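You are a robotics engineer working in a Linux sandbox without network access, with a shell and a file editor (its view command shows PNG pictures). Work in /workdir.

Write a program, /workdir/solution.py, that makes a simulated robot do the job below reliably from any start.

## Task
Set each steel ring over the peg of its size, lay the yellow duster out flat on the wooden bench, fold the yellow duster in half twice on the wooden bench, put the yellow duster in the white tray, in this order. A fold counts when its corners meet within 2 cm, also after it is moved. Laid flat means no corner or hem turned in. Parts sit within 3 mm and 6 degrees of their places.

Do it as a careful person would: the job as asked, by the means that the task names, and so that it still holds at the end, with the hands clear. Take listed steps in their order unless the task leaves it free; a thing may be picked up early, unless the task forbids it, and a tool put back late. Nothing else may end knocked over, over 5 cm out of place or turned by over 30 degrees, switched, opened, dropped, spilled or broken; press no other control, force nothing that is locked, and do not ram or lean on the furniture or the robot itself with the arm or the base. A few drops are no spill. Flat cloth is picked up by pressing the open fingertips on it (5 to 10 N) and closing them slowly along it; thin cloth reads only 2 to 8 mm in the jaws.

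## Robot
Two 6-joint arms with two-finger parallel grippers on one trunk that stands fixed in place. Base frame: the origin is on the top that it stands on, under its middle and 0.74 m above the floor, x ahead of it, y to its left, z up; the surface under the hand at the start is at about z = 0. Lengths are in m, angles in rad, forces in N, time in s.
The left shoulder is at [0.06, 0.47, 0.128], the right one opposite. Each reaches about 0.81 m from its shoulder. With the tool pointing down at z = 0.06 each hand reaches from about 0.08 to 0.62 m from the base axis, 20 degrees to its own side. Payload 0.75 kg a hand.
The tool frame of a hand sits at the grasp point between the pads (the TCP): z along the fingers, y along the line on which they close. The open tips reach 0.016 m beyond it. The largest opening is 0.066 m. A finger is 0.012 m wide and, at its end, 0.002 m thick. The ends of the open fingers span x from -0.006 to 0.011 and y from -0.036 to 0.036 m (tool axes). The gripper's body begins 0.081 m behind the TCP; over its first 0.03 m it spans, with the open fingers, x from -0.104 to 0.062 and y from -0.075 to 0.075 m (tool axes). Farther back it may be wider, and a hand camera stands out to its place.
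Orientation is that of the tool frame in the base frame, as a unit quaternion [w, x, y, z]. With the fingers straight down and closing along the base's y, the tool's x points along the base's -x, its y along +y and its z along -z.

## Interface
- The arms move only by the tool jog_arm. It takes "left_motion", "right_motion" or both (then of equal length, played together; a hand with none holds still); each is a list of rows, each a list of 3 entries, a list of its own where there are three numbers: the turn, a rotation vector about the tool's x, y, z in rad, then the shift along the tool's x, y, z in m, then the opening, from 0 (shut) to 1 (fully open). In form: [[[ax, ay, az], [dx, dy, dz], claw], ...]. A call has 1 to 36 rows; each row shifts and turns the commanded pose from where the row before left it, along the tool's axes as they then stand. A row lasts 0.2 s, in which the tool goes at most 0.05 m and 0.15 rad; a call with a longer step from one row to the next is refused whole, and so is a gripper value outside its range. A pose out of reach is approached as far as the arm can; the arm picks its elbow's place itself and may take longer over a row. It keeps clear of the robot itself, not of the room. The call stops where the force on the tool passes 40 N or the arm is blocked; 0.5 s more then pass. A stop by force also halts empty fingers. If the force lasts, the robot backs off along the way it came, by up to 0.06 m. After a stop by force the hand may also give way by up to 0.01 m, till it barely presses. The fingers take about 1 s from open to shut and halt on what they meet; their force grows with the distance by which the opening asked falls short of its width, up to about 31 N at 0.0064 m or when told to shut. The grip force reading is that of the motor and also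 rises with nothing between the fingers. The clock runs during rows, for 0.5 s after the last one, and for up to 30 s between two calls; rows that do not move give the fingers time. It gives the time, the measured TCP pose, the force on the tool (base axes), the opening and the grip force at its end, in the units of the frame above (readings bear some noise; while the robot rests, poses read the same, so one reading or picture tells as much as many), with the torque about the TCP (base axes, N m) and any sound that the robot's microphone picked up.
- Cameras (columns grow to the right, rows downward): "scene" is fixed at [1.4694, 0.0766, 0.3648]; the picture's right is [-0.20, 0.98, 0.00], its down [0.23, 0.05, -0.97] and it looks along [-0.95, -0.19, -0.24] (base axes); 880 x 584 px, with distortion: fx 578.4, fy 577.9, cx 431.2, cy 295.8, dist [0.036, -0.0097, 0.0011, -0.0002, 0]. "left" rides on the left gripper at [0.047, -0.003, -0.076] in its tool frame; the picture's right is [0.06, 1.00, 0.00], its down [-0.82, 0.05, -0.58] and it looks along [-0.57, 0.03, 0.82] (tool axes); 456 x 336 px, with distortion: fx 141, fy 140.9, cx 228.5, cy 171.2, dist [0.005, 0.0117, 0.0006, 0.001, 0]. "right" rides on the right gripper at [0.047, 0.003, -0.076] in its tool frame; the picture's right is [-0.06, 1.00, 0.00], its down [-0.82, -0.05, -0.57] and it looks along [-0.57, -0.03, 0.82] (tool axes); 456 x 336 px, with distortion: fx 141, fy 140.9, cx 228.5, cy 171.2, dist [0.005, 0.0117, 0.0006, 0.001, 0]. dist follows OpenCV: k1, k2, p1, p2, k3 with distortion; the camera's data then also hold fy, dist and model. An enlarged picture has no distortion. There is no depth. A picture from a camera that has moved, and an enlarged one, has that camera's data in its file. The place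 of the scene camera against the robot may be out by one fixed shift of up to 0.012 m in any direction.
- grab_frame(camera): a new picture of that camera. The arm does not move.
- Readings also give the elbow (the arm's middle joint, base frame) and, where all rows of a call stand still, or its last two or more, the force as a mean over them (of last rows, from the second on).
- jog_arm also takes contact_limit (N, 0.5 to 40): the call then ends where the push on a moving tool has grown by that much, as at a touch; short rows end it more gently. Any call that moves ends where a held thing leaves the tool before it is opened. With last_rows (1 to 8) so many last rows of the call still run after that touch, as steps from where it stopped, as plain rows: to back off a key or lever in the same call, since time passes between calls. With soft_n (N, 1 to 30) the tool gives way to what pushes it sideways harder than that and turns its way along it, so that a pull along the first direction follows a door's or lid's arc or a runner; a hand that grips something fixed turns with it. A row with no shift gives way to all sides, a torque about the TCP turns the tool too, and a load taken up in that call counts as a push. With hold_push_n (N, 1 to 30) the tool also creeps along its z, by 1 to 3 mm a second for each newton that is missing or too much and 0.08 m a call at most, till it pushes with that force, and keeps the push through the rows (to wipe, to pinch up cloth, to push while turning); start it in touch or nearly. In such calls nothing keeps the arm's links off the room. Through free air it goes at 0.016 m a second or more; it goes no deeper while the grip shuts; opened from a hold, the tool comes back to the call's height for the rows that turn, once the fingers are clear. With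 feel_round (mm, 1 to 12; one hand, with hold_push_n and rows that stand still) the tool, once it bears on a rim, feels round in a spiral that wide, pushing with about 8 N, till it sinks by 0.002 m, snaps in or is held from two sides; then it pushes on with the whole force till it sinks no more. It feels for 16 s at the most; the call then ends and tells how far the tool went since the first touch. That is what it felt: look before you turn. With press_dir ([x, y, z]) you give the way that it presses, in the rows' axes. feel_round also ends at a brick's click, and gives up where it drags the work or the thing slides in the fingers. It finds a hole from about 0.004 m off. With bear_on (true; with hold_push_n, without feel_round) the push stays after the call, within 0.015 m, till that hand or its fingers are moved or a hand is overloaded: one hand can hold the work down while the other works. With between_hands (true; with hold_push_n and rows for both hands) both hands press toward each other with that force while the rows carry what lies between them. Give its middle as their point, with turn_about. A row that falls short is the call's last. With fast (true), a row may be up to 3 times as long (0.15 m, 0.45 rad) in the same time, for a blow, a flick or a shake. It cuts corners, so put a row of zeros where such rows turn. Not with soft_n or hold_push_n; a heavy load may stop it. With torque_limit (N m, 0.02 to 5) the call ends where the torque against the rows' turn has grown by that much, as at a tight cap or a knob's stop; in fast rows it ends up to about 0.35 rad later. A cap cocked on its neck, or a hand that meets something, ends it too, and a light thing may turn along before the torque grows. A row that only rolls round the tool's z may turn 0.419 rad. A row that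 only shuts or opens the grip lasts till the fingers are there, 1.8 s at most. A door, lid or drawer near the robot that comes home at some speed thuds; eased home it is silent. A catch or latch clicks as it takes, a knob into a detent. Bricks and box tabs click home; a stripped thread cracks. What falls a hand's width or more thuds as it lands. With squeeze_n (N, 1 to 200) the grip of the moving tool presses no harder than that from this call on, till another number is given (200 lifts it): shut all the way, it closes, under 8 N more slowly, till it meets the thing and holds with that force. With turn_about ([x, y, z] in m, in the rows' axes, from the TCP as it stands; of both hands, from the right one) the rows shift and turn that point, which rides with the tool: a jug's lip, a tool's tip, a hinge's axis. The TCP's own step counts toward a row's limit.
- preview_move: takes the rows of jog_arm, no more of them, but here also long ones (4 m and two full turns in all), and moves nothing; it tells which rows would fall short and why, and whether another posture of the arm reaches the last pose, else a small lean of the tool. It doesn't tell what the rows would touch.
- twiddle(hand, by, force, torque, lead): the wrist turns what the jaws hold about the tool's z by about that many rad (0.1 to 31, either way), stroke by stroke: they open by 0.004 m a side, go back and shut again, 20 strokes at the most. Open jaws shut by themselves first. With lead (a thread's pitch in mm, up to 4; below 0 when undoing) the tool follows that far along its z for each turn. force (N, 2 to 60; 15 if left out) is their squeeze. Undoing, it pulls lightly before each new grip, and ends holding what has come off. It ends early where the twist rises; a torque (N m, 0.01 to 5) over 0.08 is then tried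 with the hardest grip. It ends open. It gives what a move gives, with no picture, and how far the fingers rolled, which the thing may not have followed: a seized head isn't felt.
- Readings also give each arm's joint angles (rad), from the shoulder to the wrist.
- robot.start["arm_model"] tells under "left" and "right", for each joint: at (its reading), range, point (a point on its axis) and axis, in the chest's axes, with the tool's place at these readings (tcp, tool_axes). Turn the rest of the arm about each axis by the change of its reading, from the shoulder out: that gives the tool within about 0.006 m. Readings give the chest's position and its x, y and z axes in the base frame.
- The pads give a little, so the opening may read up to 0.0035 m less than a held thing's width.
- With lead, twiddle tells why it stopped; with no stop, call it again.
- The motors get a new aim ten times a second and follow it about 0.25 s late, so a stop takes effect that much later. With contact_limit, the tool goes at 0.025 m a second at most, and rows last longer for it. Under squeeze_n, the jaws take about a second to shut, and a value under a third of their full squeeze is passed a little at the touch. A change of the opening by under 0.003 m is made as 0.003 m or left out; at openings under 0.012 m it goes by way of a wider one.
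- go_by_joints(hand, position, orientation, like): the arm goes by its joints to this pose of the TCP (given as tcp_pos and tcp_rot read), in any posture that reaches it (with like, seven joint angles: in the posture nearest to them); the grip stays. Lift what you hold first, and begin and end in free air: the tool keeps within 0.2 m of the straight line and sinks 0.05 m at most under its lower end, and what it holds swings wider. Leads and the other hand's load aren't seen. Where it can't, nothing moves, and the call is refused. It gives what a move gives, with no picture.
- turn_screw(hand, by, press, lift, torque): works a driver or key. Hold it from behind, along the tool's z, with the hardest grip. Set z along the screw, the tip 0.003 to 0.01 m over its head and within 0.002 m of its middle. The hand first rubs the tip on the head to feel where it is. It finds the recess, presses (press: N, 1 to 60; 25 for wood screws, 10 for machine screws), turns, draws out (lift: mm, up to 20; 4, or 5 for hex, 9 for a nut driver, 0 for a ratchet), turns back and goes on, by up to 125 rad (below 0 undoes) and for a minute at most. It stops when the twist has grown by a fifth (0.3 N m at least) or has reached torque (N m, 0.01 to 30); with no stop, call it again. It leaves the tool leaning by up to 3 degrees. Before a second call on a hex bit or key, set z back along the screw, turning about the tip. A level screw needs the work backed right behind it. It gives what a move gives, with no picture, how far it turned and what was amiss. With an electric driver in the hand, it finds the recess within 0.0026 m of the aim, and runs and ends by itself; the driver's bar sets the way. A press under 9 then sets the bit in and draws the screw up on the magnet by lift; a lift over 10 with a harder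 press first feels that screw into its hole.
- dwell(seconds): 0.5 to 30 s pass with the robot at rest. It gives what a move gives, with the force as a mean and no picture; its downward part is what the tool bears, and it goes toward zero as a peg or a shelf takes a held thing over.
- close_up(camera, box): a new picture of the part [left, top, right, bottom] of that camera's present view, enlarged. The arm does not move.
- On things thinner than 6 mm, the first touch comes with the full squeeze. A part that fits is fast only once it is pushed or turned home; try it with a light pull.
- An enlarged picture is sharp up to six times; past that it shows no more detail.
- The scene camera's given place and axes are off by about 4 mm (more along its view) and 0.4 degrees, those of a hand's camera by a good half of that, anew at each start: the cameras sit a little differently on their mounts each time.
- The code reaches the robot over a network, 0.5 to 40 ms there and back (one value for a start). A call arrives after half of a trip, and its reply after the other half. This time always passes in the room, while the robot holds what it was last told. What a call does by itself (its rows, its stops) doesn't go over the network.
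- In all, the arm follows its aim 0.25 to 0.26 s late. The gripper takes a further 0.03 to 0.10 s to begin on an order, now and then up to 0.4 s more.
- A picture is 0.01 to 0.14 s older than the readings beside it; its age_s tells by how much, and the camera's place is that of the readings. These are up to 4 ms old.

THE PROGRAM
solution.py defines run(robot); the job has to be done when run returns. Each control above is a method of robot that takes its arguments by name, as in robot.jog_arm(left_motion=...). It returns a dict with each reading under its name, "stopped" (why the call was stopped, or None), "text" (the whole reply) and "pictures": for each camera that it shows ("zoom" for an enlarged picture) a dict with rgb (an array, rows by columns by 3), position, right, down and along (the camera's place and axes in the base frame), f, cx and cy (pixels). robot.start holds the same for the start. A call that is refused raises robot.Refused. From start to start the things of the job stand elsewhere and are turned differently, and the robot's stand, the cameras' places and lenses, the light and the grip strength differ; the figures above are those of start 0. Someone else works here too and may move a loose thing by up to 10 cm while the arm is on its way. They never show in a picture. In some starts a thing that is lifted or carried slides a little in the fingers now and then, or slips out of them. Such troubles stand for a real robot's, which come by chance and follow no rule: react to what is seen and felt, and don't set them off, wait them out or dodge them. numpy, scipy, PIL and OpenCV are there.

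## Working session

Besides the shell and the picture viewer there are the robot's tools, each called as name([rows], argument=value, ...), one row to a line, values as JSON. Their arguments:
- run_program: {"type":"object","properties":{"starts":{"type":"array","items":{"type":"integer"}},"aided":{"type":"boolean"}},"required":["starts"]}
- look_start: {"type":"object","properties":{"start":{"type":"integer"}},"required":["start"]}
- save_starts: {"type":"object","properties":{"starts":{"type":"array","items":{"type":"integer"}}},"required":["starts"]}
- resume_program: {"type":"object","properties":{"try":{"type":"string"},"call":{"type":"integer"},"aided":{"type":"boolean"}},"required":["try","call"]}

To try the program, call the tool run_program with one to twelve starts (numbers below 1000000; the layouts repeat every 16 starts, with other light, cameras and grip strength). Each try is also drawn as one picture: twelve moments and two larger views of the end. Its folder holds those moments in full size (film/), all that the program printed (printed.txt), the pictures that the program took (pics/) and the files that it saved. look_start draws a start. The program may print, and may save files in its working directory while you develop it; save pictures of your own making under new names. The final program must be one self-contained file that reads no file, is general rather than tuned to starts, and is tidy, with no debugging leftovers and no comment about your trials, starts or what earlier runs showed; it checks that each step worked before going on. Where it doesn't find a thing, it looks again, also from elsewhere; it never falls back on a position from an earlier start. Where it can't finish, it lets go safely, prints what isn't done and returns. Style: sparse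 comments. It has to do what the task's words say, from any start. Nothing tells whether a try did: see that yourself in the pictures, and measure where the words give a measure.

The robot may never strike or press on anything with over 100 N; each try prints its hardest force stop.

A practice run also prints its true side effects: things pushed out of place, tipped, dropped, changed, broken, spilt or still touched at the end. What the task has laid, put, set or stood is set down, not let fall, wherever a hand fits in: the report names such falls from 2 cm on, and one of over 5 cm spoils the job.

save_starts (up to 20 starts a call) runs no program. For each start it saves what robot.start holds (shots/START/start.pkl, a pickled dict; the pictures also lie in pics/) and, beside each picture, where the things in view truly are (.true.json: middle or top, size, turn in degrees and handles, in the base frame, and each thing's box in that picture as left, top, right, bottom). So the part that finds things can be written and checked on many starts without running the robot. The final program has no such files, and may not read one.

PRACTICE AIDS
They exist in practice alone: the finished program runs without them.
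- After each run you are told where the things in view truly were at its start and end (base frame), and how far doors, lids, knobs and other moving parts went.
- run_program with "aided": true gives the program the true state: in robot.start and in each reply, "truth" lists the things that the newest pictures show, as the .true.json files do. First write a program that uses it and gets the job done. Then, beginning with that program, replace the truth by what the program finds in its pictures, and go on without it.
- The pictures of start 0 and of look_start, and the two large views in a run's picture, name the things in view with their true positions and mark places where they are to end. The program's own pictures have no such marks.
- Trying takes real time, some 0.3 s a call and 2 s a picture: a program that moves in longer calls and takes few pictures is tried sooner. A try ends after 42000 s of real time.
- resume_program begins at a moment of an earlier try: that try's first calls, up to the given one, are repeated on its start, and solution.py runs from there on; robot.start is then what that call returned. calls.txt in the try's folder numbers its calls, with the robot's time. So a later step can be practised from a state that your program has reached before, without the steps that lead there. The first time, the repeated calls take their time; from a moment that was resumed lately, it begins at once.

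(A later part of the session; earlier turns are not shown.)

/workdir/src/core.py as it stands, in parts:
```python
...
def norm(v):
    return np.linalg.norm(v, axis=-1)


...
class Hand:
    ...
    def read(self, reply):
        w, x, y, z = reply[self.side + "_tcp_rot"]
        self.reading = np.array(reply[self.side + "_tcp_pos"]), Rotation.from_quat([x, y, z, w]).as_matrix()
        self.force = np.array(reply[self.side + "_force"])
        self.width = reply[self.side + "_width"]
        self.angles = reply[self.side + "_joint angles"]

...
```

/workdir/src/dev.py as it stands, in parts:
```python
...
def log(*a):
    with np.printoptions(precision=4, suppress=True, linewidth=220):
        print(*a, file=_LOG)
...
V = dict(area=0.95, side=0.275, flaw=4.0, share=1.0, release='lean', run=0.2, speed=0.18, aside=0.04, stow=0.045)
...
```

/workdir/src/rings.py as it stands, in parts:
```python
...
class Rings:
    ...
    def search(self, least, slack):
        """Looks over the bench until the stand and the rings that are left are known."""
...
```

View /tmp/a.png

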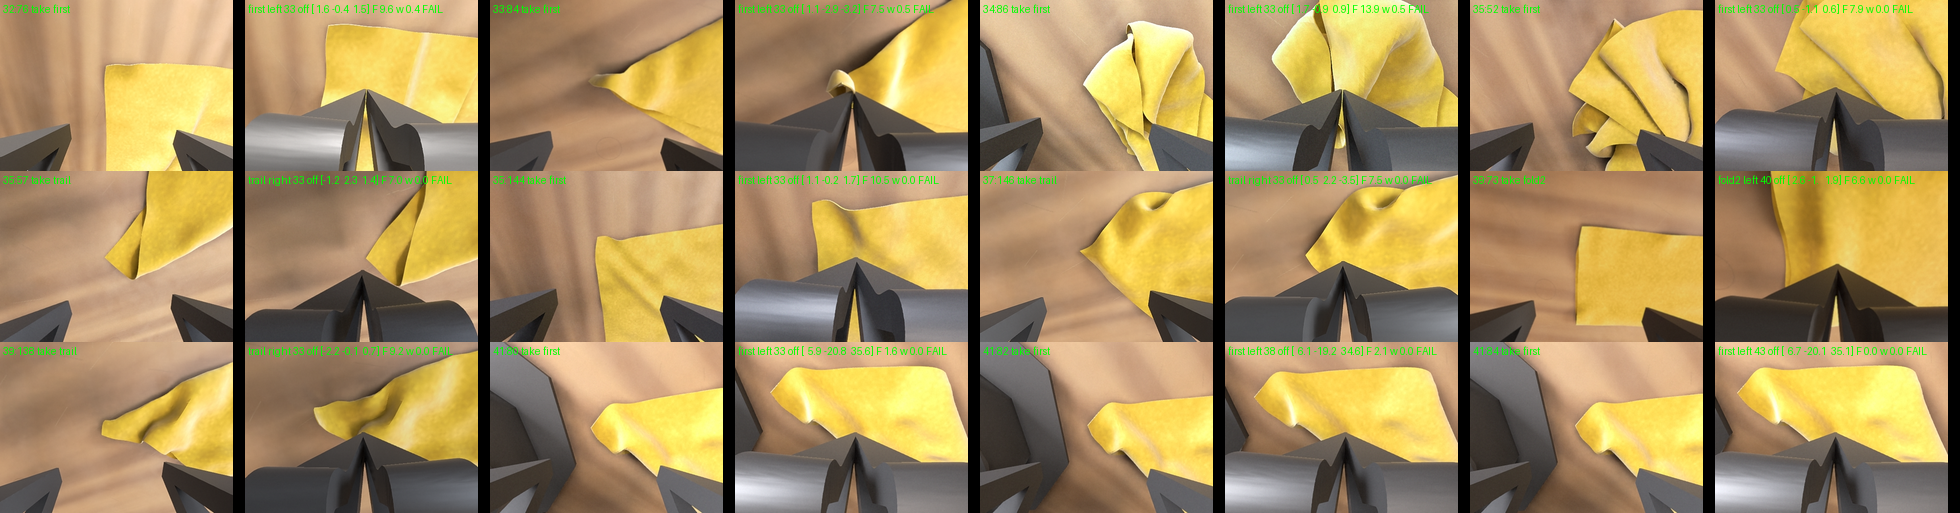

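```bash
cd /workdir && cat > /tmp/g.py <<'E'
import re,numpy as np,ast
rows=[]
for s in (32,33,34,35,36,37,39,41,42,45):
    T=open(f'runs/016_start{s}/log.txt').read().split('\n'); V=None; tip={}
    for i,l in enumerate(T):
        if l.startswith('V '): V=ast.literal_eval(l[2:])
        if l.startswith('TIP take'):
            m=re.search(r'flaw ([\d.]+)',l); tip[l.split()[3]]=float(m.group(1)) if m else 99
        if l.startswith('PINCH') and l.endswith('OK') and T[i+1].startswith('   corners'):
            p=l.split(); c=np.array(ast.literal_eval(T[i+1][21:])); k=c[np.linalg.norm(c,axis=1).argmin()]
            off=np.array(re.search(r'off \[(.*?)\]',l).group(1).split(),float); F=float(re.search(r'F ([\d.-]+)',l).group(1)); w=float(re.search(r'w ([\d.]+)',l).group(1))
            if p[1] in('pair','apex','fold1') or (p[1] in('first','trail') and tip[p[2]]<2.2 and np.linalg.norm(k)<28):
                rows.append((V['share'],int(k[2]),s,p[1],p[2],p[3],F,off.tolist(),w,k.tolist(),tip[p[2]]))
for r in sorted(rows): print(*r)
E
python3 /tmp/g.py
```

```text
0.5 -11 42 trail right 33 5.2 [-1.2, 3.0, 3.1] 1.9 [-15, -8, -11] 0.9
0.5 -8 33 apex left 33 10.2 [1.9, -0.3, -2.1] 2.3 [13, -15, -8] 3.7
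0.5 -2 35 pair right 33 6.8 [-1.6, 0.7, 2.6] 1.5 [-5, -4, -2] 1.0
0.5 -2 35 trail right 33 7.1 [-1.5, -0.3, 0.9] 1.5 [-5, -2, -2] 1.3
0.5 -2 42 fold1 right 33 7.3 [-1.4, 0.5, 1.0] 1.6 [3, 2, -2] 1.4
0.5 0 33 trail right 33 7.1 [-0.7, 1.0, 0.8] 1.6 [7, -2, 0] 1.2
0.5 1 33 pair right 33 6.5 [-1.4, 0.1, 0.5] 1.6 [8, -2, 1] 0.9
0.5 2 33 apex left 33 7.6 [0.8, 1.1, -2.1] 1.8 [6, -4, 2] 1.0
0.5 2 33 pair left 33 11.0 [1.5, 0.1, -1.6] 1.8 [6, -2, 2] 2.5
0.5 2 37 apex left 33 7.3 [-0.2, -1.2, -1.7] 1.7 [-1, -2, 2] 0.8
0.5 2 37 apex left 33 8.1 [1.4, -0.7, -1.9] 2.0 [0, -1, 2] 1.1
0.5 3 33 apex left 33 7.5 [1.0, -0.1, -2.4] 1.8 [4, -4, 3] 1.7
0.5 4 37 pair right 33 8.7 [-1.4, 0.5, -3.2] 1.7 [2, -3, 4] 1.6
0.5 4 42 first left 33 8.4 [-0.1, 0.3, 0.4] 1.6 [0, -3, 4] 2.0
0.5 5 39 trail right 33 7.6 [-0.9, -1.2, 1.8] 1.4 [6, -1, 5] 0.9
0.5 7 33 pair left 33 11.1 [-0.8, 0.5, -1.4] 1.8 [6, 0, 7] 2.2
0.5 7 42 apex left 33 10.6 [0.6, 0.0, 0.9] 1.6 [-1, 0, 7] 2.3
0.5 7 42 fold1 left 33 9.0 [1.4, -0.3, 0.2] 1.9 [2, -5, 7] 2.2
0.5 7 42 pair right 33 6.5 [0.0, 1.1, 1.3] 1.6 [1, 0, 7] 1.0
0.5 10 35 pair right 33 9.1 [-0.6, 2.5, -0.8] 1.9 [0, 0, 10] 4.3
0.5 10 37 pair right 33 6.2 [-0.8, 1.1, -4.0] 1.4 [0, -5, 10] 1.0
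0.5 13 33 trail right 33 8.2 [-0.7, 0.6, 0.9] 1.3 [-1, 0, 13] 1.2
0.5 13 37 pair left 33 7.5 [2.0, -0.2, -0.9] 1.4 [-13, 4, 13] 3.3
0.5 14 35 apex left 33 6.8 [0.0, 0.7, -0.2] 1.1 [-1, 3, 14] 1.4
0.5 14 35 first left 33 10.2 [1.7, -0.1, 0.6] 1.5 [-1, 5, 14] 1.8
0.5 14 39 fold1 right 33 7.3 [1.1, -0.4, 1.2] 1.2 [2, -6, 14] 0.5
0.5 14 42 apex left 33 7.6 [1.5, -1.5, 1.3] 1.6 [1, -12, 14] 1.0
0.5 15 35 apex left 33 8.7 [0.8, 0.8, 0.2] 1.5 [1, -4, 15] 3.4
0.5 15 35 pair left 33 9.6 [0.6, -0.8, -0.6] 1.5 [-7, 5, 15] 2.0
0.5 16 39 apex left 33 6.6 [2.2, -0.4, -1.2] 1.4 [7, 10, 16] 0.7
0.5 18 35 apex left 33 10.9 [0.3, 0.1, -0.0] 1.5 [-1, -2, 18] 1.1
0.5 19 35 pair left 33 9.0 [-0.2, 0.0, -0.4] 1.9 [-5, 5, 19] 1.1
0.5 20 33 pair right 33 7.5 [-2.2, -0.6, 0.5] 1.8 [15, 4, 20] 1.2
0.5 20 37 trail right 33 8.3 [-0.1, 0.6, -5.0] 1.4 [-8, -2, 20] 1.8
0.5 20 39 fold1 left 33 8.2 [-0.2, 2.1, -1.7] 1.7 [9, 0, 20] 1.3
0.5 21 42 pair left 33 8.0 [0.4, 0.6, 0.2] 1.6 [0, -2, 21] 1.1
0.5 23 37 first left 33 8.3 [0.0, -0.1, -2.4] 1.7 [4, -5, 23] 1.3
0.5 23 37 pair left 33 9.9 [0.4, 2.3, -2.0] 1.7 [5, -5, 23] 1.4
0.5 24 37 trail right 33 7.1 [-0.7, 1.7, -4.8] 1.7 [12, -3, 24] 1.5
1.0 -26 34 apex left 33 9.1 [1.7, -0.7, -1.8] 1.6 [12, -12, -26] 1.1
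1.0 -5 36 pair left 33 7.6 [1.2, -0.5, 0.6] 2.1 [1, 10, -5] 1.2
1.0 -1 39 trail right 33 7.6 [1.3, 2.7, 0.9] 1.7 [8, 0, -1] 2.0
1.0 -1 45 apex left 33 6.9 [-0.1, -0.7, 1.4] 1.8 [4, -10, -1] 3.6
1.0 -1 45 pair right 33 6.8 [-2.2, -0.9, 1.3] 1.8 [1, 4, -1] 2.1
1.0 0 32 apex left 33 7.6 [-0.1, 0.9, 0.3] 1.6 [1, 0, 0] 2.5
1.0 0 45 apex left 33 10.8 [0.6, 0.7, 1.4] 1.8 [0, -1, 0] 1.2
1.0 1 32 trail right 33 7.3 [-2.0, 1.4, -0.1] 1.6 [1, -1, 1] 1.0
1.0 1 36 pair left 33 7.6 [0.8, 1.0, 0.2] 1.8 [5, 7, 1] 1.6
1.0 2 39 apex left 33 8.7 [-1.5, 0.5, -1.2] 1.4 [9, 1, 2] 1.4
1.0 2 45 pair left 33 8.5 [1.9, 0.3, 1.1] 1.6 [-3, 6, 2] 2.3
1.0 2 45 pair right 33 9.7 [-0.1, 0.7, 1.1] 2.0 [-3, 1, 2] 1.1
1.0 3 34 apex left 33 7.3 [-0.5, 0.5, -1.4] 1.9 [23, -15, 3] 2.7
1.0 4 36 pair right 33 8.8 [-2.9, -1.1, -0.5] 1.5 [4, 8, 4] 1.2
1.0 5 32 apex left 33 7.3 [1.0, 1.5, 0.3] 1.6 [1, 0, 5] 0.6
1.0 11 36 trail right 33 7.7 [-0.4, -0.5, -0.1] 1.2 [-8, 2, 11] 1.1
1.0 11 39 apex left 33 10.4 [0.7, 0.5, -1.6] 2.4 [9, 0, 11] 2.3
1.0 11 45 pair left 33 7.8 [1.1, 2.0, 1.1] 1.6 [-4, 7, 11] 2.3
1.0 12 41 first left 33 7.8 [0.3, -0.4, 0.1] 1.8 [-3, -21, 12] 1.3
1.0 12 45 trail right 33 7.9 [-2.4, -2.3, 0.3] 1.6 [-8, 1, 12] 1.5
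1.0 13 34 first left 33 6.9 [0.3, 1.2, -1.6] 1.4 [8, -2, 13] 1.5
1.0 15 34 trail right 33 6.9 [-1.2, 0.8, -1.0] 1.9 [4, -4, 15] 0.7
1.0 15 36 apex left 33 11.4 [-0.3, 0.8, -0.1] 1.8 [12, -4, 15] 5.1
1.0 15 36 pair right 33 8.9 [-0.0, 0.0, -0.7] 1.8 [-4, -1, 15] 1.6
1.0 15 36 trail right 33 7.8 [0.3, 1.3, 0.2] 1.5 [-7, -1, 15] 1.7
1.0 16 36 pair left 33 8.8 [0.6, 1.1, 0.1] 1.8 [4, 8, 16] 1.3
1.0 16 39 first left 33 9.2 [-0.6, 2.0, -1.7] 1.4 [5, 7, 16] 1.7
1.0 17 36 apex left 33 7.8 [0.1, 1.4, -0.5] 1.8 [6, 3, 17] 1.1
1.0 17 45 trail right 33 7.1 [-0.2, 1.5, 0.8] 1.8 [-11, -1, 17] 1.9
1.0 18 36 pair right 33 7.7 [-2.6, -0.6, 1.2] 1.5 [6, -1, 18] 1.8
```

```bash
cd /workdir && wc -l src/*.py exp/*.py && cat src/core.py
```

```text
   344 src/cloth.py
   308 src/core.py
   152 src/core_old.py
   273 src/core_v1.py
    92 src/dev.py
   323 src/rings.py
   312 src/rings_v1.py
   300 src/see.py
   151 src/see_old.py
   291 src/see_v1.py
   131 src/sheet.py
    26 exp/cl0.py
    65 exp/cl1.py
    22 exp/e1.py
    22 exp/e2.py
    21 exp/e3.py
    36 exp/e4.py
   162 exp/e5.py
   174 exp/e6.py
    33 exp/fit0.py
    20 exp/joints.py
    89 exp/lib0.py
    20 exp/m1.py
    89 exp/mock.py
    14 exp/mockres.py
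    24 exp/off.py
    28 exp/r1.py
     8 exp/r2.py
    22 exp/r3.py
    22 exp/res.py
     5 exp/sub.py
    29 exp/util.py
    53 exp/x.py
  3661 total
from contextlib import suppress
from itertools import permutations

import cv2
import numpy as np
from scipy.ndimage import gaussian_filter1d, maximum_filter
from scipy.optimize import least_squares
from scipy.spatial.transform import Rotation

UP = np.array([0.0, 0.0, 1.0])
DOWN = np.diag([-1.0, 1.0, -1.0])
TIP = 0.016
JAW = 0.066
UPPER_ARM, FOREARM, WRIST = 0.306, 0.3, 0.2
# Expected errors of an arm: six joint offsets, its base's shift, its camera's turn and shift.
ARM_ERRORS = np.r_[[0.011] * 3, [0.035] * 3, [0.004] * 3, [0.005] * 3, [0.002] * 3]
# How far each joint rests from its command: by its load, and to either side by its friction.
SAG = np.array([0.0, 0.018, 0.003, 0.0, 0.004, 0.002])
PLAY = np.array([0.007, 0.022, 0.025, 0.02, 0.014, 0.013])


class Trouble(Exception):
    """A step could not be done."""


def turn(vector):
    return Rotation.from_rotvec(vector).as_matrix()


def turn_of(matrix):
    return Rotation.from_matrix(matrix).as_rotvec()


def norm(v):
    return np.linalg.norm(v, axis=-1)


def unit(v):
    return v / np.maximum(norm(v), 1e-9)[..., None]


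def wrap(angle):
    return (angle + np.pi) % (2 * np.pi) - np.pi


def heading(v):
    return np.arctan2(v[1], v[0])


def level(angle):
    return np.array([np.cos(angle), np.sin(angle), 0.0])


def at(point, z):
    return np.array([point[0], point[1], z])


def moved(pose, shift):
    return np.r_[pose[:3] + shift, pose[3:]]


def axes_of(pose):
    """Tool axes of a pose [x, y, z, yaw, tilt, roll]; tilt points the fingers ahead."""
    return Rotation.from_euler("ZYX", [pose[3], -pose[4], pose[5]]).as_matrix() @ DOWN


def eye(distance, angle=0.09):
    """A point in the hand camera's clear view, in tool axes."""
    return np.array([0.047 - distance * np.sin(angle), 0.0, distance * np.cos(angle) - 0.076])


class Hand:
    """One arm. Poses are true ones; `errors` ties them to what the motors read."""

    def __init__(self, side, start):
        self.side = side
        self.sign = 1 if side == "left" else -1
        self.shoulder = np.array(start["chest position"]) + start["arm_model"][side]["point"][1]
        self.errors = np.zeros(len(ARM_ERRORS))
        self.read(start)
        self.sent = self.reading
        self.adrift = False
        self.grip = 1.0
        self.lens = start["pictures"][side]
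        pos, rot = self.reading
        axes = np.c_[self.lens["right"], self.lens["down"], self.lens["along"]]
        self.mount = (self.lens["position"] - pos) @ rot, Rotation.from_matrix(rot.T @ axes).as_matrix()

    def read(self, reply):
        w, x, y, z = reply[self.side + "_tcp_rot"]
        self.reading = np.array(reply[self.side + "_tcp_pos"]), Rotation.from_quat([x, y, z, w]).as_matrix()
        self.force = np.array(reply[self.side + "_force"])
        self.width = reply[self.side + "_width"]
        self.angles = reply[self.side + "_joint angles"]

    def joints(self, pos, rot):
        """Points and axes of the six joints."""
        wrist = pos - WRIST * rot[:, 2]
        span = wrist - self.shoulder
        side = level(heading(span) + np.pi / 2)
        lift = np.arccos(min(1.0, (UPPER_ARM ** 2 + span @ span - FOREARM ** 2) / (2 * UPPER_ARM * norm(span))))
        elbow = self.shoulder + UPPER_ARM * turn(-lift * side) @ unit(span)
        fore = unit(wrist - elbow)
        return (np.array([self.shoulder, self.shoulder, elbow, wrist, wrist, wrist]),
                np.array([UP, side, side, fore, unit(np.cross(fore, rot[:, 2])), rot[:, 2]]))

    def true(self, pos, rot):
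        points, axes = self.joints(pos, rot)
        shifted = pos
        for point, axis, offset in zip(points[::-1], axes[::-1], self.errors[5::-1]):
            swing = turn(axis * offset)
            shifted, rot = point + swing @ (shifted - point), swing @ rot
        return shifted + self.errors[6:9], rot

    def as_read(self, pose):
        wanted = axes_of(pose)
        pos, rot = pose[:3], wanted
        for _ in range(3):
            true_pos, true_rot = self.true(pos, rot)
            pos, rot = pos + pose[:3] - true_pos, wanted @ true_rot.T @ rot
        return pos, rot

    def pose_of(self, reading):
        pos, rot = self.true(*reading)
        yaw, pitch, roll = Rotation.from_matrix(rot @ DOWN).as_euler("ZYX")
        return np.r_[pos, self.bearing(pos) + wrap(yaw - self.bearing(pos)), -pitch, roll]

    @property
    def now(self):
        return self.pose_of(self.reading)

    @property
    def aim(self):
        return self.pose_of(self.sent)

    @property
    def tips(self):
        pos, rot = self.true(*self.reading)
        return pos + TIP * rot[:, 2]

    @property
    def rest(self):
        return self.pose(np.array([0.3, 0.33 * self.sign, 0.23]))

    def camera(self, reading):
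        pos, rot = self.true(*reading)
        return pos + rot @ (self.mount[0] + self.errors[12:]), rot @ turn(self.errors[9:12]) @ self.mount[1]

    def bearing(self, point):
        return heading(np.asarray(point)[:2] - self.shoulder[:2])

    def reaches(self, pose, spare=0.012):
        pos, rot = self.as_read(pose)
        points, axes = self.joints(pos, rot)
        return (norm(points[3] - self.shoulder) < UPPER_ARM + FOREARM - spare
                and points[2, 2] - self.shoulder[2] > 0.048 + spare
                and axes[3] @ axes[5] > np.cos(2.19 - 6 * spare))

    def pose(self, point, yaw=None, tilt=0.0, spot=(0.0, 0.0, 0.0), spare=0.012, roll=0.0, loose=False):
        """A pose with the tool's spot at the point, tilted (if loose, also rolled) as far as the reach needs."""
        bearing = self.bearing(point)
        yaw = bearing if yaw is None else bearing + wrap(yaw - bearing)
        way = level(bearing - yaw)[:2] if loose else np.array([np.sign(np.cos(bearing - yaw)), 0.0])
        for extra in np.arange(0, 1.3, 0.04):
            pose = np.r_[point, yaw, np.array([tilt, roll]) + extra * way]
            pose[:3] -= axes_of(pose) @ spot
            if self.reaches(pose, spare):
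                return pose
        raise Trouble(f"the {self.side} hand does not reach {np.round(point, 2)}")

    def rates(self, pose):
        """Change of the pose with each joint."""
        points, axes = self.joints(*self.as_read(pose))
        angles = np.c_[UP, -level(pose[3] + np.pi / 2), -axes_of(pose)[:, 0]]
        return np.r_[np.cross(axes, pose[:3] - points).T, np.linalg.solve(angles, axes.T)]

    def row(self, pose, grip):
        """The row from the commanded pose to this one, drawn in where it lies beyond the arm's length."""
        last_pos, last_rot = self.sent
        pos, rot = self.as_read(pose)
        span = pos - WRIST * rot[:, 2] - self.shoulder
        furthest = np.sqrt(max(0.01, (UPPER_ARM + FOREARM - 0.0015) ** 2 - span[2] ** 2))
        pos = pos - max(0.0, norm(span[:2]) - furthest) * level(heading(span))
        self.sent, self.grip = (pos, rot), float(grip)
        return [turn_of(last_rot.T @ rot).tolist(), ((pos - last_pos) @ last_rot).tolist(), self.grip]


class Body:
    """Moves the hands, keeps track of their commanded poses and takes their pictures."""

    def __init__(self, robot):
        self.robot = robot
        self.left = Hand("left", robot.start)
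        self.right = Hand("right", robot.start)
        self.hands = (self.left, self.right)

    def other(self, hand):
        return self.right if hand is self.left else self.left

    def note(self, reply):
        for hand in self.hands:
            hand.read(reply)
        return reply

    def play(self, tracks, **options):
        """Runs {hand: [(pose, grip), ...]}, a row an entry. False if it did not run as asked."""
        for first in range(0, len(next(iter(tracks.values()))), 36):
            rows = {hand.side + "_motion": [hand.row(*step) for step in track[first:first + 36]]
                    for hand, track in tracks.items()}
            reply = self.note(self.robot.jog_arm(**rows, **options))
            dev_note(self, reply, rows, options)  # dev
            if reply["stopped"] or "out of reach" in reply["text"]:
                lost = [hand for hand in tracks if reply["stopped"] or norm((hand.now - hand.aim)[:3]) > 0.03]
                for hand in tracks:
                    hand.adrift = True
                    hand.sent = hand.reading if hand in lost else hand.sent
                if lost:
                    return False
        return True

    def anchor(self, hand):
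        """Makes the arm's commanded pose known again after a stop."""
        pos, rot = hand.sent
        orientation = np.roll(Rotation.from_matrix(rot).as_quat(), 1).tolist()
        with suppress(self.robot.Refused):
            reply = self.note(self.robot.go_by_joints(hand=hand.side, position=pos.tolist(), orientation=orientation, like=hand.angles))
            dev_note(self, reply)  # dev
            hand.adrift = False

    def move(self, goals, speed=0.22, grip=None, hold=0, **options):
        """Moves {hand: pose or list of poses} together on straight legs."""
        paths = {hand: np.vstack([hand.aim, poses]) for hand, poses in goals.items()}
        tracks = {hand: [] for hand in goals}
        for leg in range(1, len(next(iter(paths.values())))):
            steps = [path[leg] - path[leg - 1] for path in paths.values()]
            rows = int(max(max(norm(step[:3]) / (0.2 * speed), norm(step[3:]) / 0.125) for step in steps)) + 1
            for hand, path in paths.items():
                opening = hand.grip if grip is None else min(1.0, grip / JAW)
                tracks[hand] += [(pose, opening) for pose in np.linspace(path[leg - 1], path[leg], rows + 1)[1:]]
        return self.play({hand: track + track[-1:] * hold for hand, track in tracks.items()}, **options)

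    def shift(self, hand, shift, **options):
        return self.move({hand: moved(hand.aim, shift)}, **options)

    def rise(self, hand, z):
        """Goes straight up until the readings show the height."""
        for _ in range(3):
            if hand.now[2] < z:
                self.shift(hand, (z + 0.015 - hand.now[2]) * UP, speed=0.1)

    def travel(self, goals, height=0.09, **options):
        """Goes to {hand: pose} at no less than the height, and makes up for a stop on the way."""
        def raised(pose):
            return moved(pose, max(0.0, height - pose[2]) * UP)

        for _ in range(3):
            legs = {hand: [raised(hand.aim), raised(goal), goal] for hand, goal in goals.items()}
            self.move(legs, **options)
            if all(norm((hand.now - goal)[:3]) < 0.03 for hand, goal in goals.items()):
                for hand, goal in goals.items():
                    if hand.adrift and goal[2] > 0.085:
                        self.anchor(hand)
                return
            for hand in goals:
                hand.sent, hand.adrift = hand.reading, True
        raise Trouble("an arm is held up")

    def alone(self, hand, goal, height, **options):
        """Travels with one hand while the other gets out of the way."""
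        other = self.other(hand)
        if other.sign * other.aim[1] > 0.3:
            self.travel({hand: goal}, height, **options)
        elif hand.width < hand.grip * JAW + 0.005:
            self.travel({other: other.rest, hand: goal}, height, **options)
        else:
            self.travel({other: other.rest})
            self.travel({hand: goal}, height, **options)

    def ease(self, goals, tolerance, **options):
        """Comes down on {hand: pose} with each joint's friction taken up the way that a further descent needs."""
        leads, backs = {}, {}
        for hand, goal in goals.items():
            rates = hand.rates(goal)
            sinking = np.linalg.solve(rates, [0, 0, -1, 0, 0, 0])
            ways = np.where(sinking < -0.1, -1.0, 1.0)
            leads[hand] = rates @ (ways * PLAY - SAG)
            backs[hand] = -rates @ (2.4 * ways * PLAY + 0.006 * sinking)
        for _ in range(3):
            self.move({hand: [goal + leads[hand] + share * backs[hand] for share in (1.2, 0.25)]
                       for hand, goal in goals.items()}, speed=0.14, **options)
            self.move({hand: goal + hand.aim - hand.now for hand, goal in goals.items()}, speed=0.05)
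            leads = {hand: hand.aim - hand.now for hand in goals}
            for hand, goal in goals.items(): log('   ease', (hand.now - goal) * 1000)  # dev
            if all(norm((hand.now - goal)[:3] * [1, 1, 0.3]) < tolerance for hand, goal in goals.items()):
                return True
        return False

    def picture(self, hand, point, zoom):
        """An enlarged picture from the hand's camera, centred on the point as far as it can be."""
        pos, rot = hand.camera(hand.reading)
        local = (point - pos) @ rot
        size = np.array(hand.lens["rgb"].shape[1::-1])
        middle = hand.lens["f"] * local[:2] / max(local[2], 0.01) + [hand.lens["cx"], hand.lens["cy"]]
        corner = np.clip(middle - size / zoom / 2, 0, size - size / zoom)
        box = np.r_[corner, corner + size / zoom].astype(int).tolist()
        reply = self.robot.close_up(camera=hand.side, box=box)
        dev_pic(reply, hand.side, box, self)  # dev
        return View(reply["pictures"]["zoom"], hand)
```

```bash
cd /workdir && cat src/see.py
```

```text
BORES = (30, 24, 20, 16, 12, 8)
OUTER = dict(zip(BORES, (0.0534, 0.0473, 0.0423, 0.0373, 0.0322, 0.0272)))
PEG_PLACE = dict(zip(BORES, (0.0, 0.0611, 0.1167, 0.1673, 0.2128, 0.2533)))
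THICK = 0.014
CHAMFER = 0.0009
BOARD = 0.010
SEAT = 0.0263
PEG_TOP = 0.043
GRID = 0.0015
ROUND = np.stack([level(a) for a in np.linspace(0, 2 * np.pi, 36, endpoint=False)])


class View:
    """An undistorted picture from a hand's camera."""

    def __init__(self, picture, hand):
        self.hand, self.reading, self.opening = hand, hand.reading, hand.width
        self.focal = picture["f"]
        self.middle = np.array([picture["cx"], picture["cy"]])
        pos, rot = self.reading
        axes = Rotation.from_matrix(np.c_[picture["right"], picture["down"], picture["along"]]).as_matrix()
        self.swing = (rot @ hand.mount[1]).T @ axes
        self.locate()
        self.rgb = picture["rgb"]
        self.logs = np.log(cv2.GaussianBlur(self.rgb.astype(np.float32), (0, 0), 0.8) + 6)
        light = np.exp(self.logs).mean(2)
        self.layers = np.dstack([light / np.median(light), 1.5 * (self.logs[..., 0] - self.logs[..., 2])])

    def locate(self):
        self.pos, rot = self.hand.camera(self.reading)
        self.rot = rot @ self.swing

    def clear(self, points):
        """Which points are in the picture and not behind a finger."""
        pos, rot = self.hand.true(*self.reading)
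        lens, rays = (self.pos - pos) @ rot, (points - self.pos) @ rot
        near = lens + rays * (lens[0] - 0.012) / np.maximum(-rays[..., :1], 1e-6)
        far = lens + rays / np.maximum(-rays[..., :1] / (lens[0] + 0.007), rays[..., 2:] / (TIP - lens[2]))
        aside = abs(near[..., 1]) - self.opening / 2
        hidden = (near[..., 2] < TIP + 0.004 - 0.4 * np.maximum(0, aside - 0.005)) & (abs(far[..., 1]) > self.opening / 2 - 0.005)
        return self.inside(self.project(points)) & ~hidden

    def plan(self, centre, half):
        """The ground round a point as seen from above: places, log colours and where they are valid."""
        ticks = np.arange(-half, half + GRID / 2, GRID)
        places = centre + np.stack(np.meshgrid(ticks, ticks, [0.0], indexing="ij"), -1)[:, :, 0]
        valid = self.clear(places)
        if valid.sum() < 100:
            raise Trouble("the camera does not show the place")
        return places, self.sample(self.logs, self.project(places)), valid

    def project(self, points):
        local = (points - self.pos) @ self.rot
        return self.focal * local[..., :2] / np.maximum(local[..., 2:], 1e-3) + self.middle

    def ground(self, pixels, z):
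        flat = (pixels - self.middle) / self.focal
        rays = np.concatenate([flat, np.ones_like(flat[..., :1])], -1) @ self.rot.T
        return self.pos + rays * (z - self.pos[2]) / np.minimum(rays[..., 2:], -0.02)

    def inside(self, pixels, margin=2):
        return ((pixels >= margin) & (pixels < np.array(self.rgb.shape[1::-1]) - margin)).all(-1)

    def pixel(self, point):
        """Size of a pixel at the point."""
        return (point - self.pos) @ self.rot[:, 2] / self.focal

    @staticmethod
    def sample(image, pixels):
        flat = pixels.reshape(-1, pixels.shape[-2], 2).astype(np.float32)
        values = np.concatenate([cv2.remap(image, part, None, cv2.INTER_LINEAR, borderMode=cv2.BORDER_REPLICATE)
                                 for part in np.array_split(flat, len(flat) // 30000 + 1)])
        return values.reshape(pixels.shape[:-1] + image.shape[2:])

    def grain(self, blur):
        """Edge directions as doubled angles, of nearly unit length where an edge is clear."""
        smooth = cv2.GaussianBlur(self.layers, (0, 0), blur)
        slope = (np.gradient(smooth, axis=1) + 1j * np.gradient(smooth, axis=0)) * blur
        field = (slope ** 2).sum(2) / ((abs(slope) ** 2).sum(2) + 0.07 ** 2)
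        return np.dstack([field.real, field.imag]).astype(np.float32)

    def normals(self, points, tangents):
        pixels = self.project(points)
        along = unit(self.project(points + 1e-4 * tangents) - pixels)
        return pixels, along[..., ::-1] * [1, -1]

    def agreement(self, grain, points, tangents):
        pixels, across = self.normals(points, tangents)
        doubled = np.stack([across[..., 0] ** 2 - across[..., 1] ** 2, 2 * across[..., 0] * across[..., 1]], -1)
        return (self.sample(grain, pixels) * doubled).sum(-1) * self.inside(pixels)

    def snap(self, model, start, spread, windows):
        """Fits model(x) -> (points, tangents) to the edges nearby; gives x and which points lie on one."""
        x = np.array(start, float)
        for window in windows:
            points, tangents = model(x)
            pixels, across = self.normals(points, tangents)
            size = self.pixel(points.mean(0))
            span = max(2.5, window / size)
            steps = np.linspace(-span, span, 41)
            profile = self.sample(self.layers, pixels[:, None] + across[:, None] * steps[:, None])
            strength = norm(gaussian_filter1d(profile, 1.5, axis=1, order=1, mode="nearest")) * 20 / span
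            peak = (strength * np.exp(-0.7 * (steps / span) ** 2)).argmax(1)
            weight = strength ** 2 * (abs(np.arange(41) - peak[:, None]) <= 3) + 1e-12
            edges = pixels + across * ((weight * steps).sum(1) / weight.sum(1))[:, None]
            seen = self.inside(pixels, 4) & (strength[np.arange(len(peak)), peak] > 0.025) & (abs(peak - 20) < 18)
            noise = max(0.5, 0.12 * span)

            def misfit(x):
                off = ((self.project(model(x)[0]) - edges) * across).sum(1) / noise
                return np.r_[np.sign(off) * np.sqrt(np.log1p(off ** 2)) * seen, (x - start) / spread]

            x = least_squares(misfit, x, x_scale=spread, max_nfev=12).x
        return x, seen & (abs(misfit(x)[:len(seen)]) < 1.3)


def ring_edges(top, lean, bore, sight=None, bias=0.0):
    """Rims of a ring's upper face, with its chamfers if a line of sight is given; lean is its turn about x and y."""
    axes = turn(np.r_[lean, 0.0])
    spokes, axis = ROUND @ axes.T, axes[:, 2]
    outward = np.r_[spokes, -spokes]
    rims = np.r_[spokes * OUTER[bore] / 2, spokes * bore / 2000] + bias * outward
    if sight is None:
        rims -= CHAMFER * np.r_[0.45 * spokes, -spokes]
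    else:
        rims -= CHAMFER * np.where(((outward + axis) @ sight < 0)[:, None], axis, outward)
    return np.asarray(top)[..., None, :] + rims, np.cross(axis, outward)


class Ring:
    def __init__(self, top, lean, bore, score):
        self.top, self.lean, self.bore, self.score = top, lean, bore, score
        self.axis = turn(np.r_[lean, 0.0])[:, 2]
        self.middle = top - self.axis * THICK / 2
        self.tilt = norm(lean)


def fit_ring(view, top, reach, bores=BORES, depth=(-0.008, 0.0, 0.008), leans=(0.28, 0.55)):
    """The ring whose upper face best fits the picture within reach of top."""
    step = max(0.0013, reach / 9)
    grain = view.grain(max(1.0, 0.7 * step / view.pixel(top)))
    sight = unit(top - view.pos)
    side = unit(np.cross(sight, level(0.3)))
    ticks = np.arange(-reach, reach + 1e-6, step)
    places = np.array([top + a * side + b * np.cross(sight, side) for a in ticks for b in ticks if np.hypot(a, b) <= reach])
    places = view.ground(view.project(places), top[2])
    tilts = [np.zeros(2)] + [lean * spoke[:2] for lean in leans for spoke in ROUND[::4 if lean < 0.4 else 3]]
    tilts = [lean for lean in tilts if not lean.any() or turn(np.r_[lean, 0.0])[:, 2] @ sight < -0.3]
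    sight = sight if len(bores) > 1 else None
    trials = []
    for bore in bores:
        for lean in tilts:
            tops = np.concatenate([places + unit(places - view.pos) * d for d in (depth if not lean.any() else (0.0,))])
            points, tangents = ring_edges(tops, lean, bore, sight)
            match = view.agreement(grain, points[:, ::2], tangents[::2]).mean(1)
            trials.append((match.max() - 0.1 * norm(lean), bore, np.r_[tops[match.argmax()], lean, 0.0]))
    grain = view.grain(max(1.0, 0.0005 / view.pixel(top)))

    def refine(bore, start, sight, windows):
        def model(x):
            return ring_edges(x[:3], x[3:5], bore, sight, x[5])
        x, _ = view.snap(model, start, np.array([0.006, 0.006, 0.006, 0.15, 0.15, 0.0001]), windows)
        return Ring(x[:3], x[3:5], bore, view.agreement(grain, *model(x)).mean())

    rings = [refine(bore, start, sight, (0.003, 0.002, 0.0012, 0.001))
             for _, bore, start in sorted(trials, key=lambda trial: -trial[0])[:4]]
    ring = max(rings, key=lambda ring: ring.score - 0.1 * ring.tilt - 4 * abs(ring.top[2] - top[2]))
    face = refine(ring.bore, np.r_[ring.top, ring.lean, 0.0], None, (0.0012, 0.001))
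    return Ring(face.top, face.lean, ring.bore, max(ring.score, face.score))


def peaks(score, least, apart):
    found = np.argwhere((score == maximum_filter(score, apart)) & (score > least))
    return sorted(map(tuple, found), key=lambda index: -score[index])


def yellowness(logs):
    """About 0 for wood and greys, above for yellow, below for red."""
    return 2.25 * logs[..., 1] - 1.25 * logs[..., 0] - logs[..., 2]


def band(image, inner, outer):
    """Mean of a plan image over a circular band round each place."""
    count = int(outer / GRID) + 1
    radius = norm(np.mgrid[-count:count + 1, -count:count + 1].T) * GRID
    kernel = np.clip((outer - radius) / GRID + 0.5, 0, 1) * (radius >= inner)
    return cv2.filter2D(image.astype(np.float32), -1, kernel / kernel.sum())


def spot_rings(view, centre, half):
    """Places that look like a bright grey band round a hole."""
    places, logs, valid = view.plan(at(centre, THICK + BOARD / 2), half)
    light, warmth = logs.mean(2), logs[..., 0] - logs[..., 2]
    cold = np.percentile(warmth[valid], 65) - warmth
    steel = np.clip((cold - 0.22) / 0.16, 0, 1) * np.clip((light - np.median(light[valid]) + 0.3) / 0.2, 0, 1)
    steel *= valid & (cold < 0.95)
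    scores = [band(steel, bore / 2000, outer / 2) - 0.55 * band(steel, 0, bore / 2500)
              - 0.55 * band(steel, outer / 2 + 0.002, outer / 2 + 0.008) for bore, outer in OUTER.items()]
    return [places[index] for index in peaks(np.max(scores, 0) * valid, 0.36, 31)]


def peg_top(stand, bore):
    """A stand is [x, y, z, yaw] of the top of its largest peg."""
    return stand[:3] + PEG_PLACE[bore] * level(stand[3])


def fit_peg(view, top, bore, reach):
    """The place and score of the peg's top that best fits the picture within reach of top."""
    far = ROUND @ unit(at(top - view.pos, 0)) > 0
    tangents = np.cross(UP, ROUND)

    def model(x):
        rim = ROUND * (bore / 2000 - 0.0005 + x[2]) - np.outer(np.where(far, 0.0015, PEG_TOP - SEAT), UP)
        return at(x, top[2]) + rim, tangents

    step = max(0.0008, reach / 8)
    ticks = np.arange(-reach, reach + 1e-6, step)
    shifts = np.stack(np.meshgrid(ticks, ticks, [0.0]), -1).reshape(-1, 1, 3)
    grain = view.grain(max(1.0, 0.7 * step / view.pixel(top)))
    match = view.agreement(grain, model(at(top, 0))[0] + shifts, tangents).mean(1)
    x, _ = view.snap(model, at(top, 0) + shifts[match.argmax(), 0], np.array([0.003, 0.003, 0.0003]), (0.002, 0.0012, 0.001))
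    return at(x, top[2]), view.agreement(view.grain(max(1.0, 0.0005 / view.pixel(top))), *model(x)).mean()


def spot_pegs(view, centre, half, least=3.6):
    """{bore: top} for a row of dark grey discs with the stand's spacing and sizes."""
    places, logs, valid = view.plan(at(centre, (PEG_TOP + SEAT) / 2), half)
    row, sizes = np.array(list(PEG_PLACE.values())), np.array(BORES) / 2000 - 0.0005
    red = 2 * logs[..., 0] - logs[..., 2]
    scores = np.array([band(red, size + 0.002, size + 0.006) - band(red, 0.4 * size, size + 0.0005) for size in sizes])
    rough = np.array([abs(band(red, 0.4 * size, size) - band(red, 0, 0.5 * size)) for size in sizes])
    scores = (scores - rough) * (band(valid, 0, 0.006) > 0.9)
    found = peaks(scores.max(0), 0.35, 17)[:30]
    spots, radii = np.array([places[i] for i in found]), np.array([sizes[scores[:, i, j].argmax()] for i, j in found])
    best, pegs = least, {}
    for i, j in np.ndindex(len(spots), len(spots)):
        for k in range(4):
            scale = norm(spots[j] - spots[i]) / (row[k + 2] - row[k])
            if abs(scale - 1) < 0.15:
                guesses = spots[i] + np.outer((row - row[k]) * scale, unit(spots[j] - spots[i]))
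                misses = (norm(guesses[:, None] - spots) / 0.012) ** 2 + ((radii - sizes[:, None] * scale) / 0.005) ** 2
                fits = np.maximum(0, 1 - misses.min(1))
                if fits.sum() - abs(scale - 1) > best:
                    best = fits.sum() - abs(scale - 1)
                    pegs = {bore: spots[n] for bore, n, fit in zip(BORES, misses.argmin(1), fits) if fit > 0}
    return {bore: view.ground(view.project(spot + UP * (PEG_TOP - SEAT) / 2), PEG_TOP) for bore, spot in pegs.items()}


class Mark:
    """A thing that stays in place while it is seen from several sides: [x, y, z, yaw]."""

    def __init__(self, place, height, leeway):
        self.place, self.height, self.leeway = np.array(place, float), height, leeway


class Survey:
    """Learns the arms' errors and the marks' places together from sightings."""

    def __init__(self, hands):
        self.hands = hands
        self.sightings = []

    def add(self, view, mark, point, along=0.0, ranged=False):
        pos, rot = view.hand.camera(view.reading)
        self.sightings.append((view.hand, view.reading, (point - pos) @ rot, mark, along, ranged))

    def solve(self):
        marks = list({id(sighting[3]): sighting[3] for sighting in self.sightings}.values())
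        count = len(ARM_ERRORS)
        for sweep in range(4):
            weights = np.concatenate([1 / ARM_ERRORS] * 2 + [[1, 1, 1 / mark.leeway, 1] for mark in marks])
            misses = np.concatenate([-hand.errors for hand in self.hands]
                                    + [[0, 0, mark.height - mark.place[2], 0] for mark in marks])
            matrix, values, frames = [np.diag(weights)], [weights * misses], {}
            for hand, reading, local, mark, along, ranged in self.sightings:
                if id(reading) not in frames:
                    frames[id(reading)] = hand.camera(reading) + hand.joints(*reading)
                pos, rot, points, axes = frames[id(reading)]
                ray, distance = rot @ unit(local), norm(local)
                point = mark.place[:3] + along * level(mark.place[3])
                slopes = np.zeros((3, len(weights)))
                first, place = count * self.hands.index(hand), 2 * count + 4 * marks.index(mark)
                slopes[:, first:first + count] = np.r_[np.cross(axes, point - points), np.eye(3),
                                                       np.cross(reading[1].T, point - pos), reading[1].T].T
                slopes[:, place:place + 4] = -np.c_[np.eye(3), along * level(mark.place[3] + np.pi / 2)]
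                scale = (np.eye(3) - np.outer(ray, ray)) / (0.0005 + 0.002 * distance)
                scale += np.outer(ray, ray) / (distance * (0.015 if ranged else 1.0))
                miss = scale @ (point - pos - rot @ local)
                trust = 1 / np.sqrt(1 + miss @ miss / (400, 36, 9, 9)[sweep])
                matrix.append(trust * scale @ slopes)
                values.append(trust * miss)
            matrix = np.vstack(matrix)
            change = np.linalg.solve(matrix.T @ matrix, matrix.T @ np.concatenate(values))
            for hand, part in zip(self.hands, change[:2 * count].reshape(2, -1)):
                hand.errors = hand.errors + part
            for mark, part in zip(marks, change[2 * count:].reshape(-1, 4)):
                mark.place = mark.place + part
        log('   survey misses', np.sort([norm(v) for v in values[1:]])[[len(values) // 2 - 1, -1]], len(values) - 1)  # dev
```

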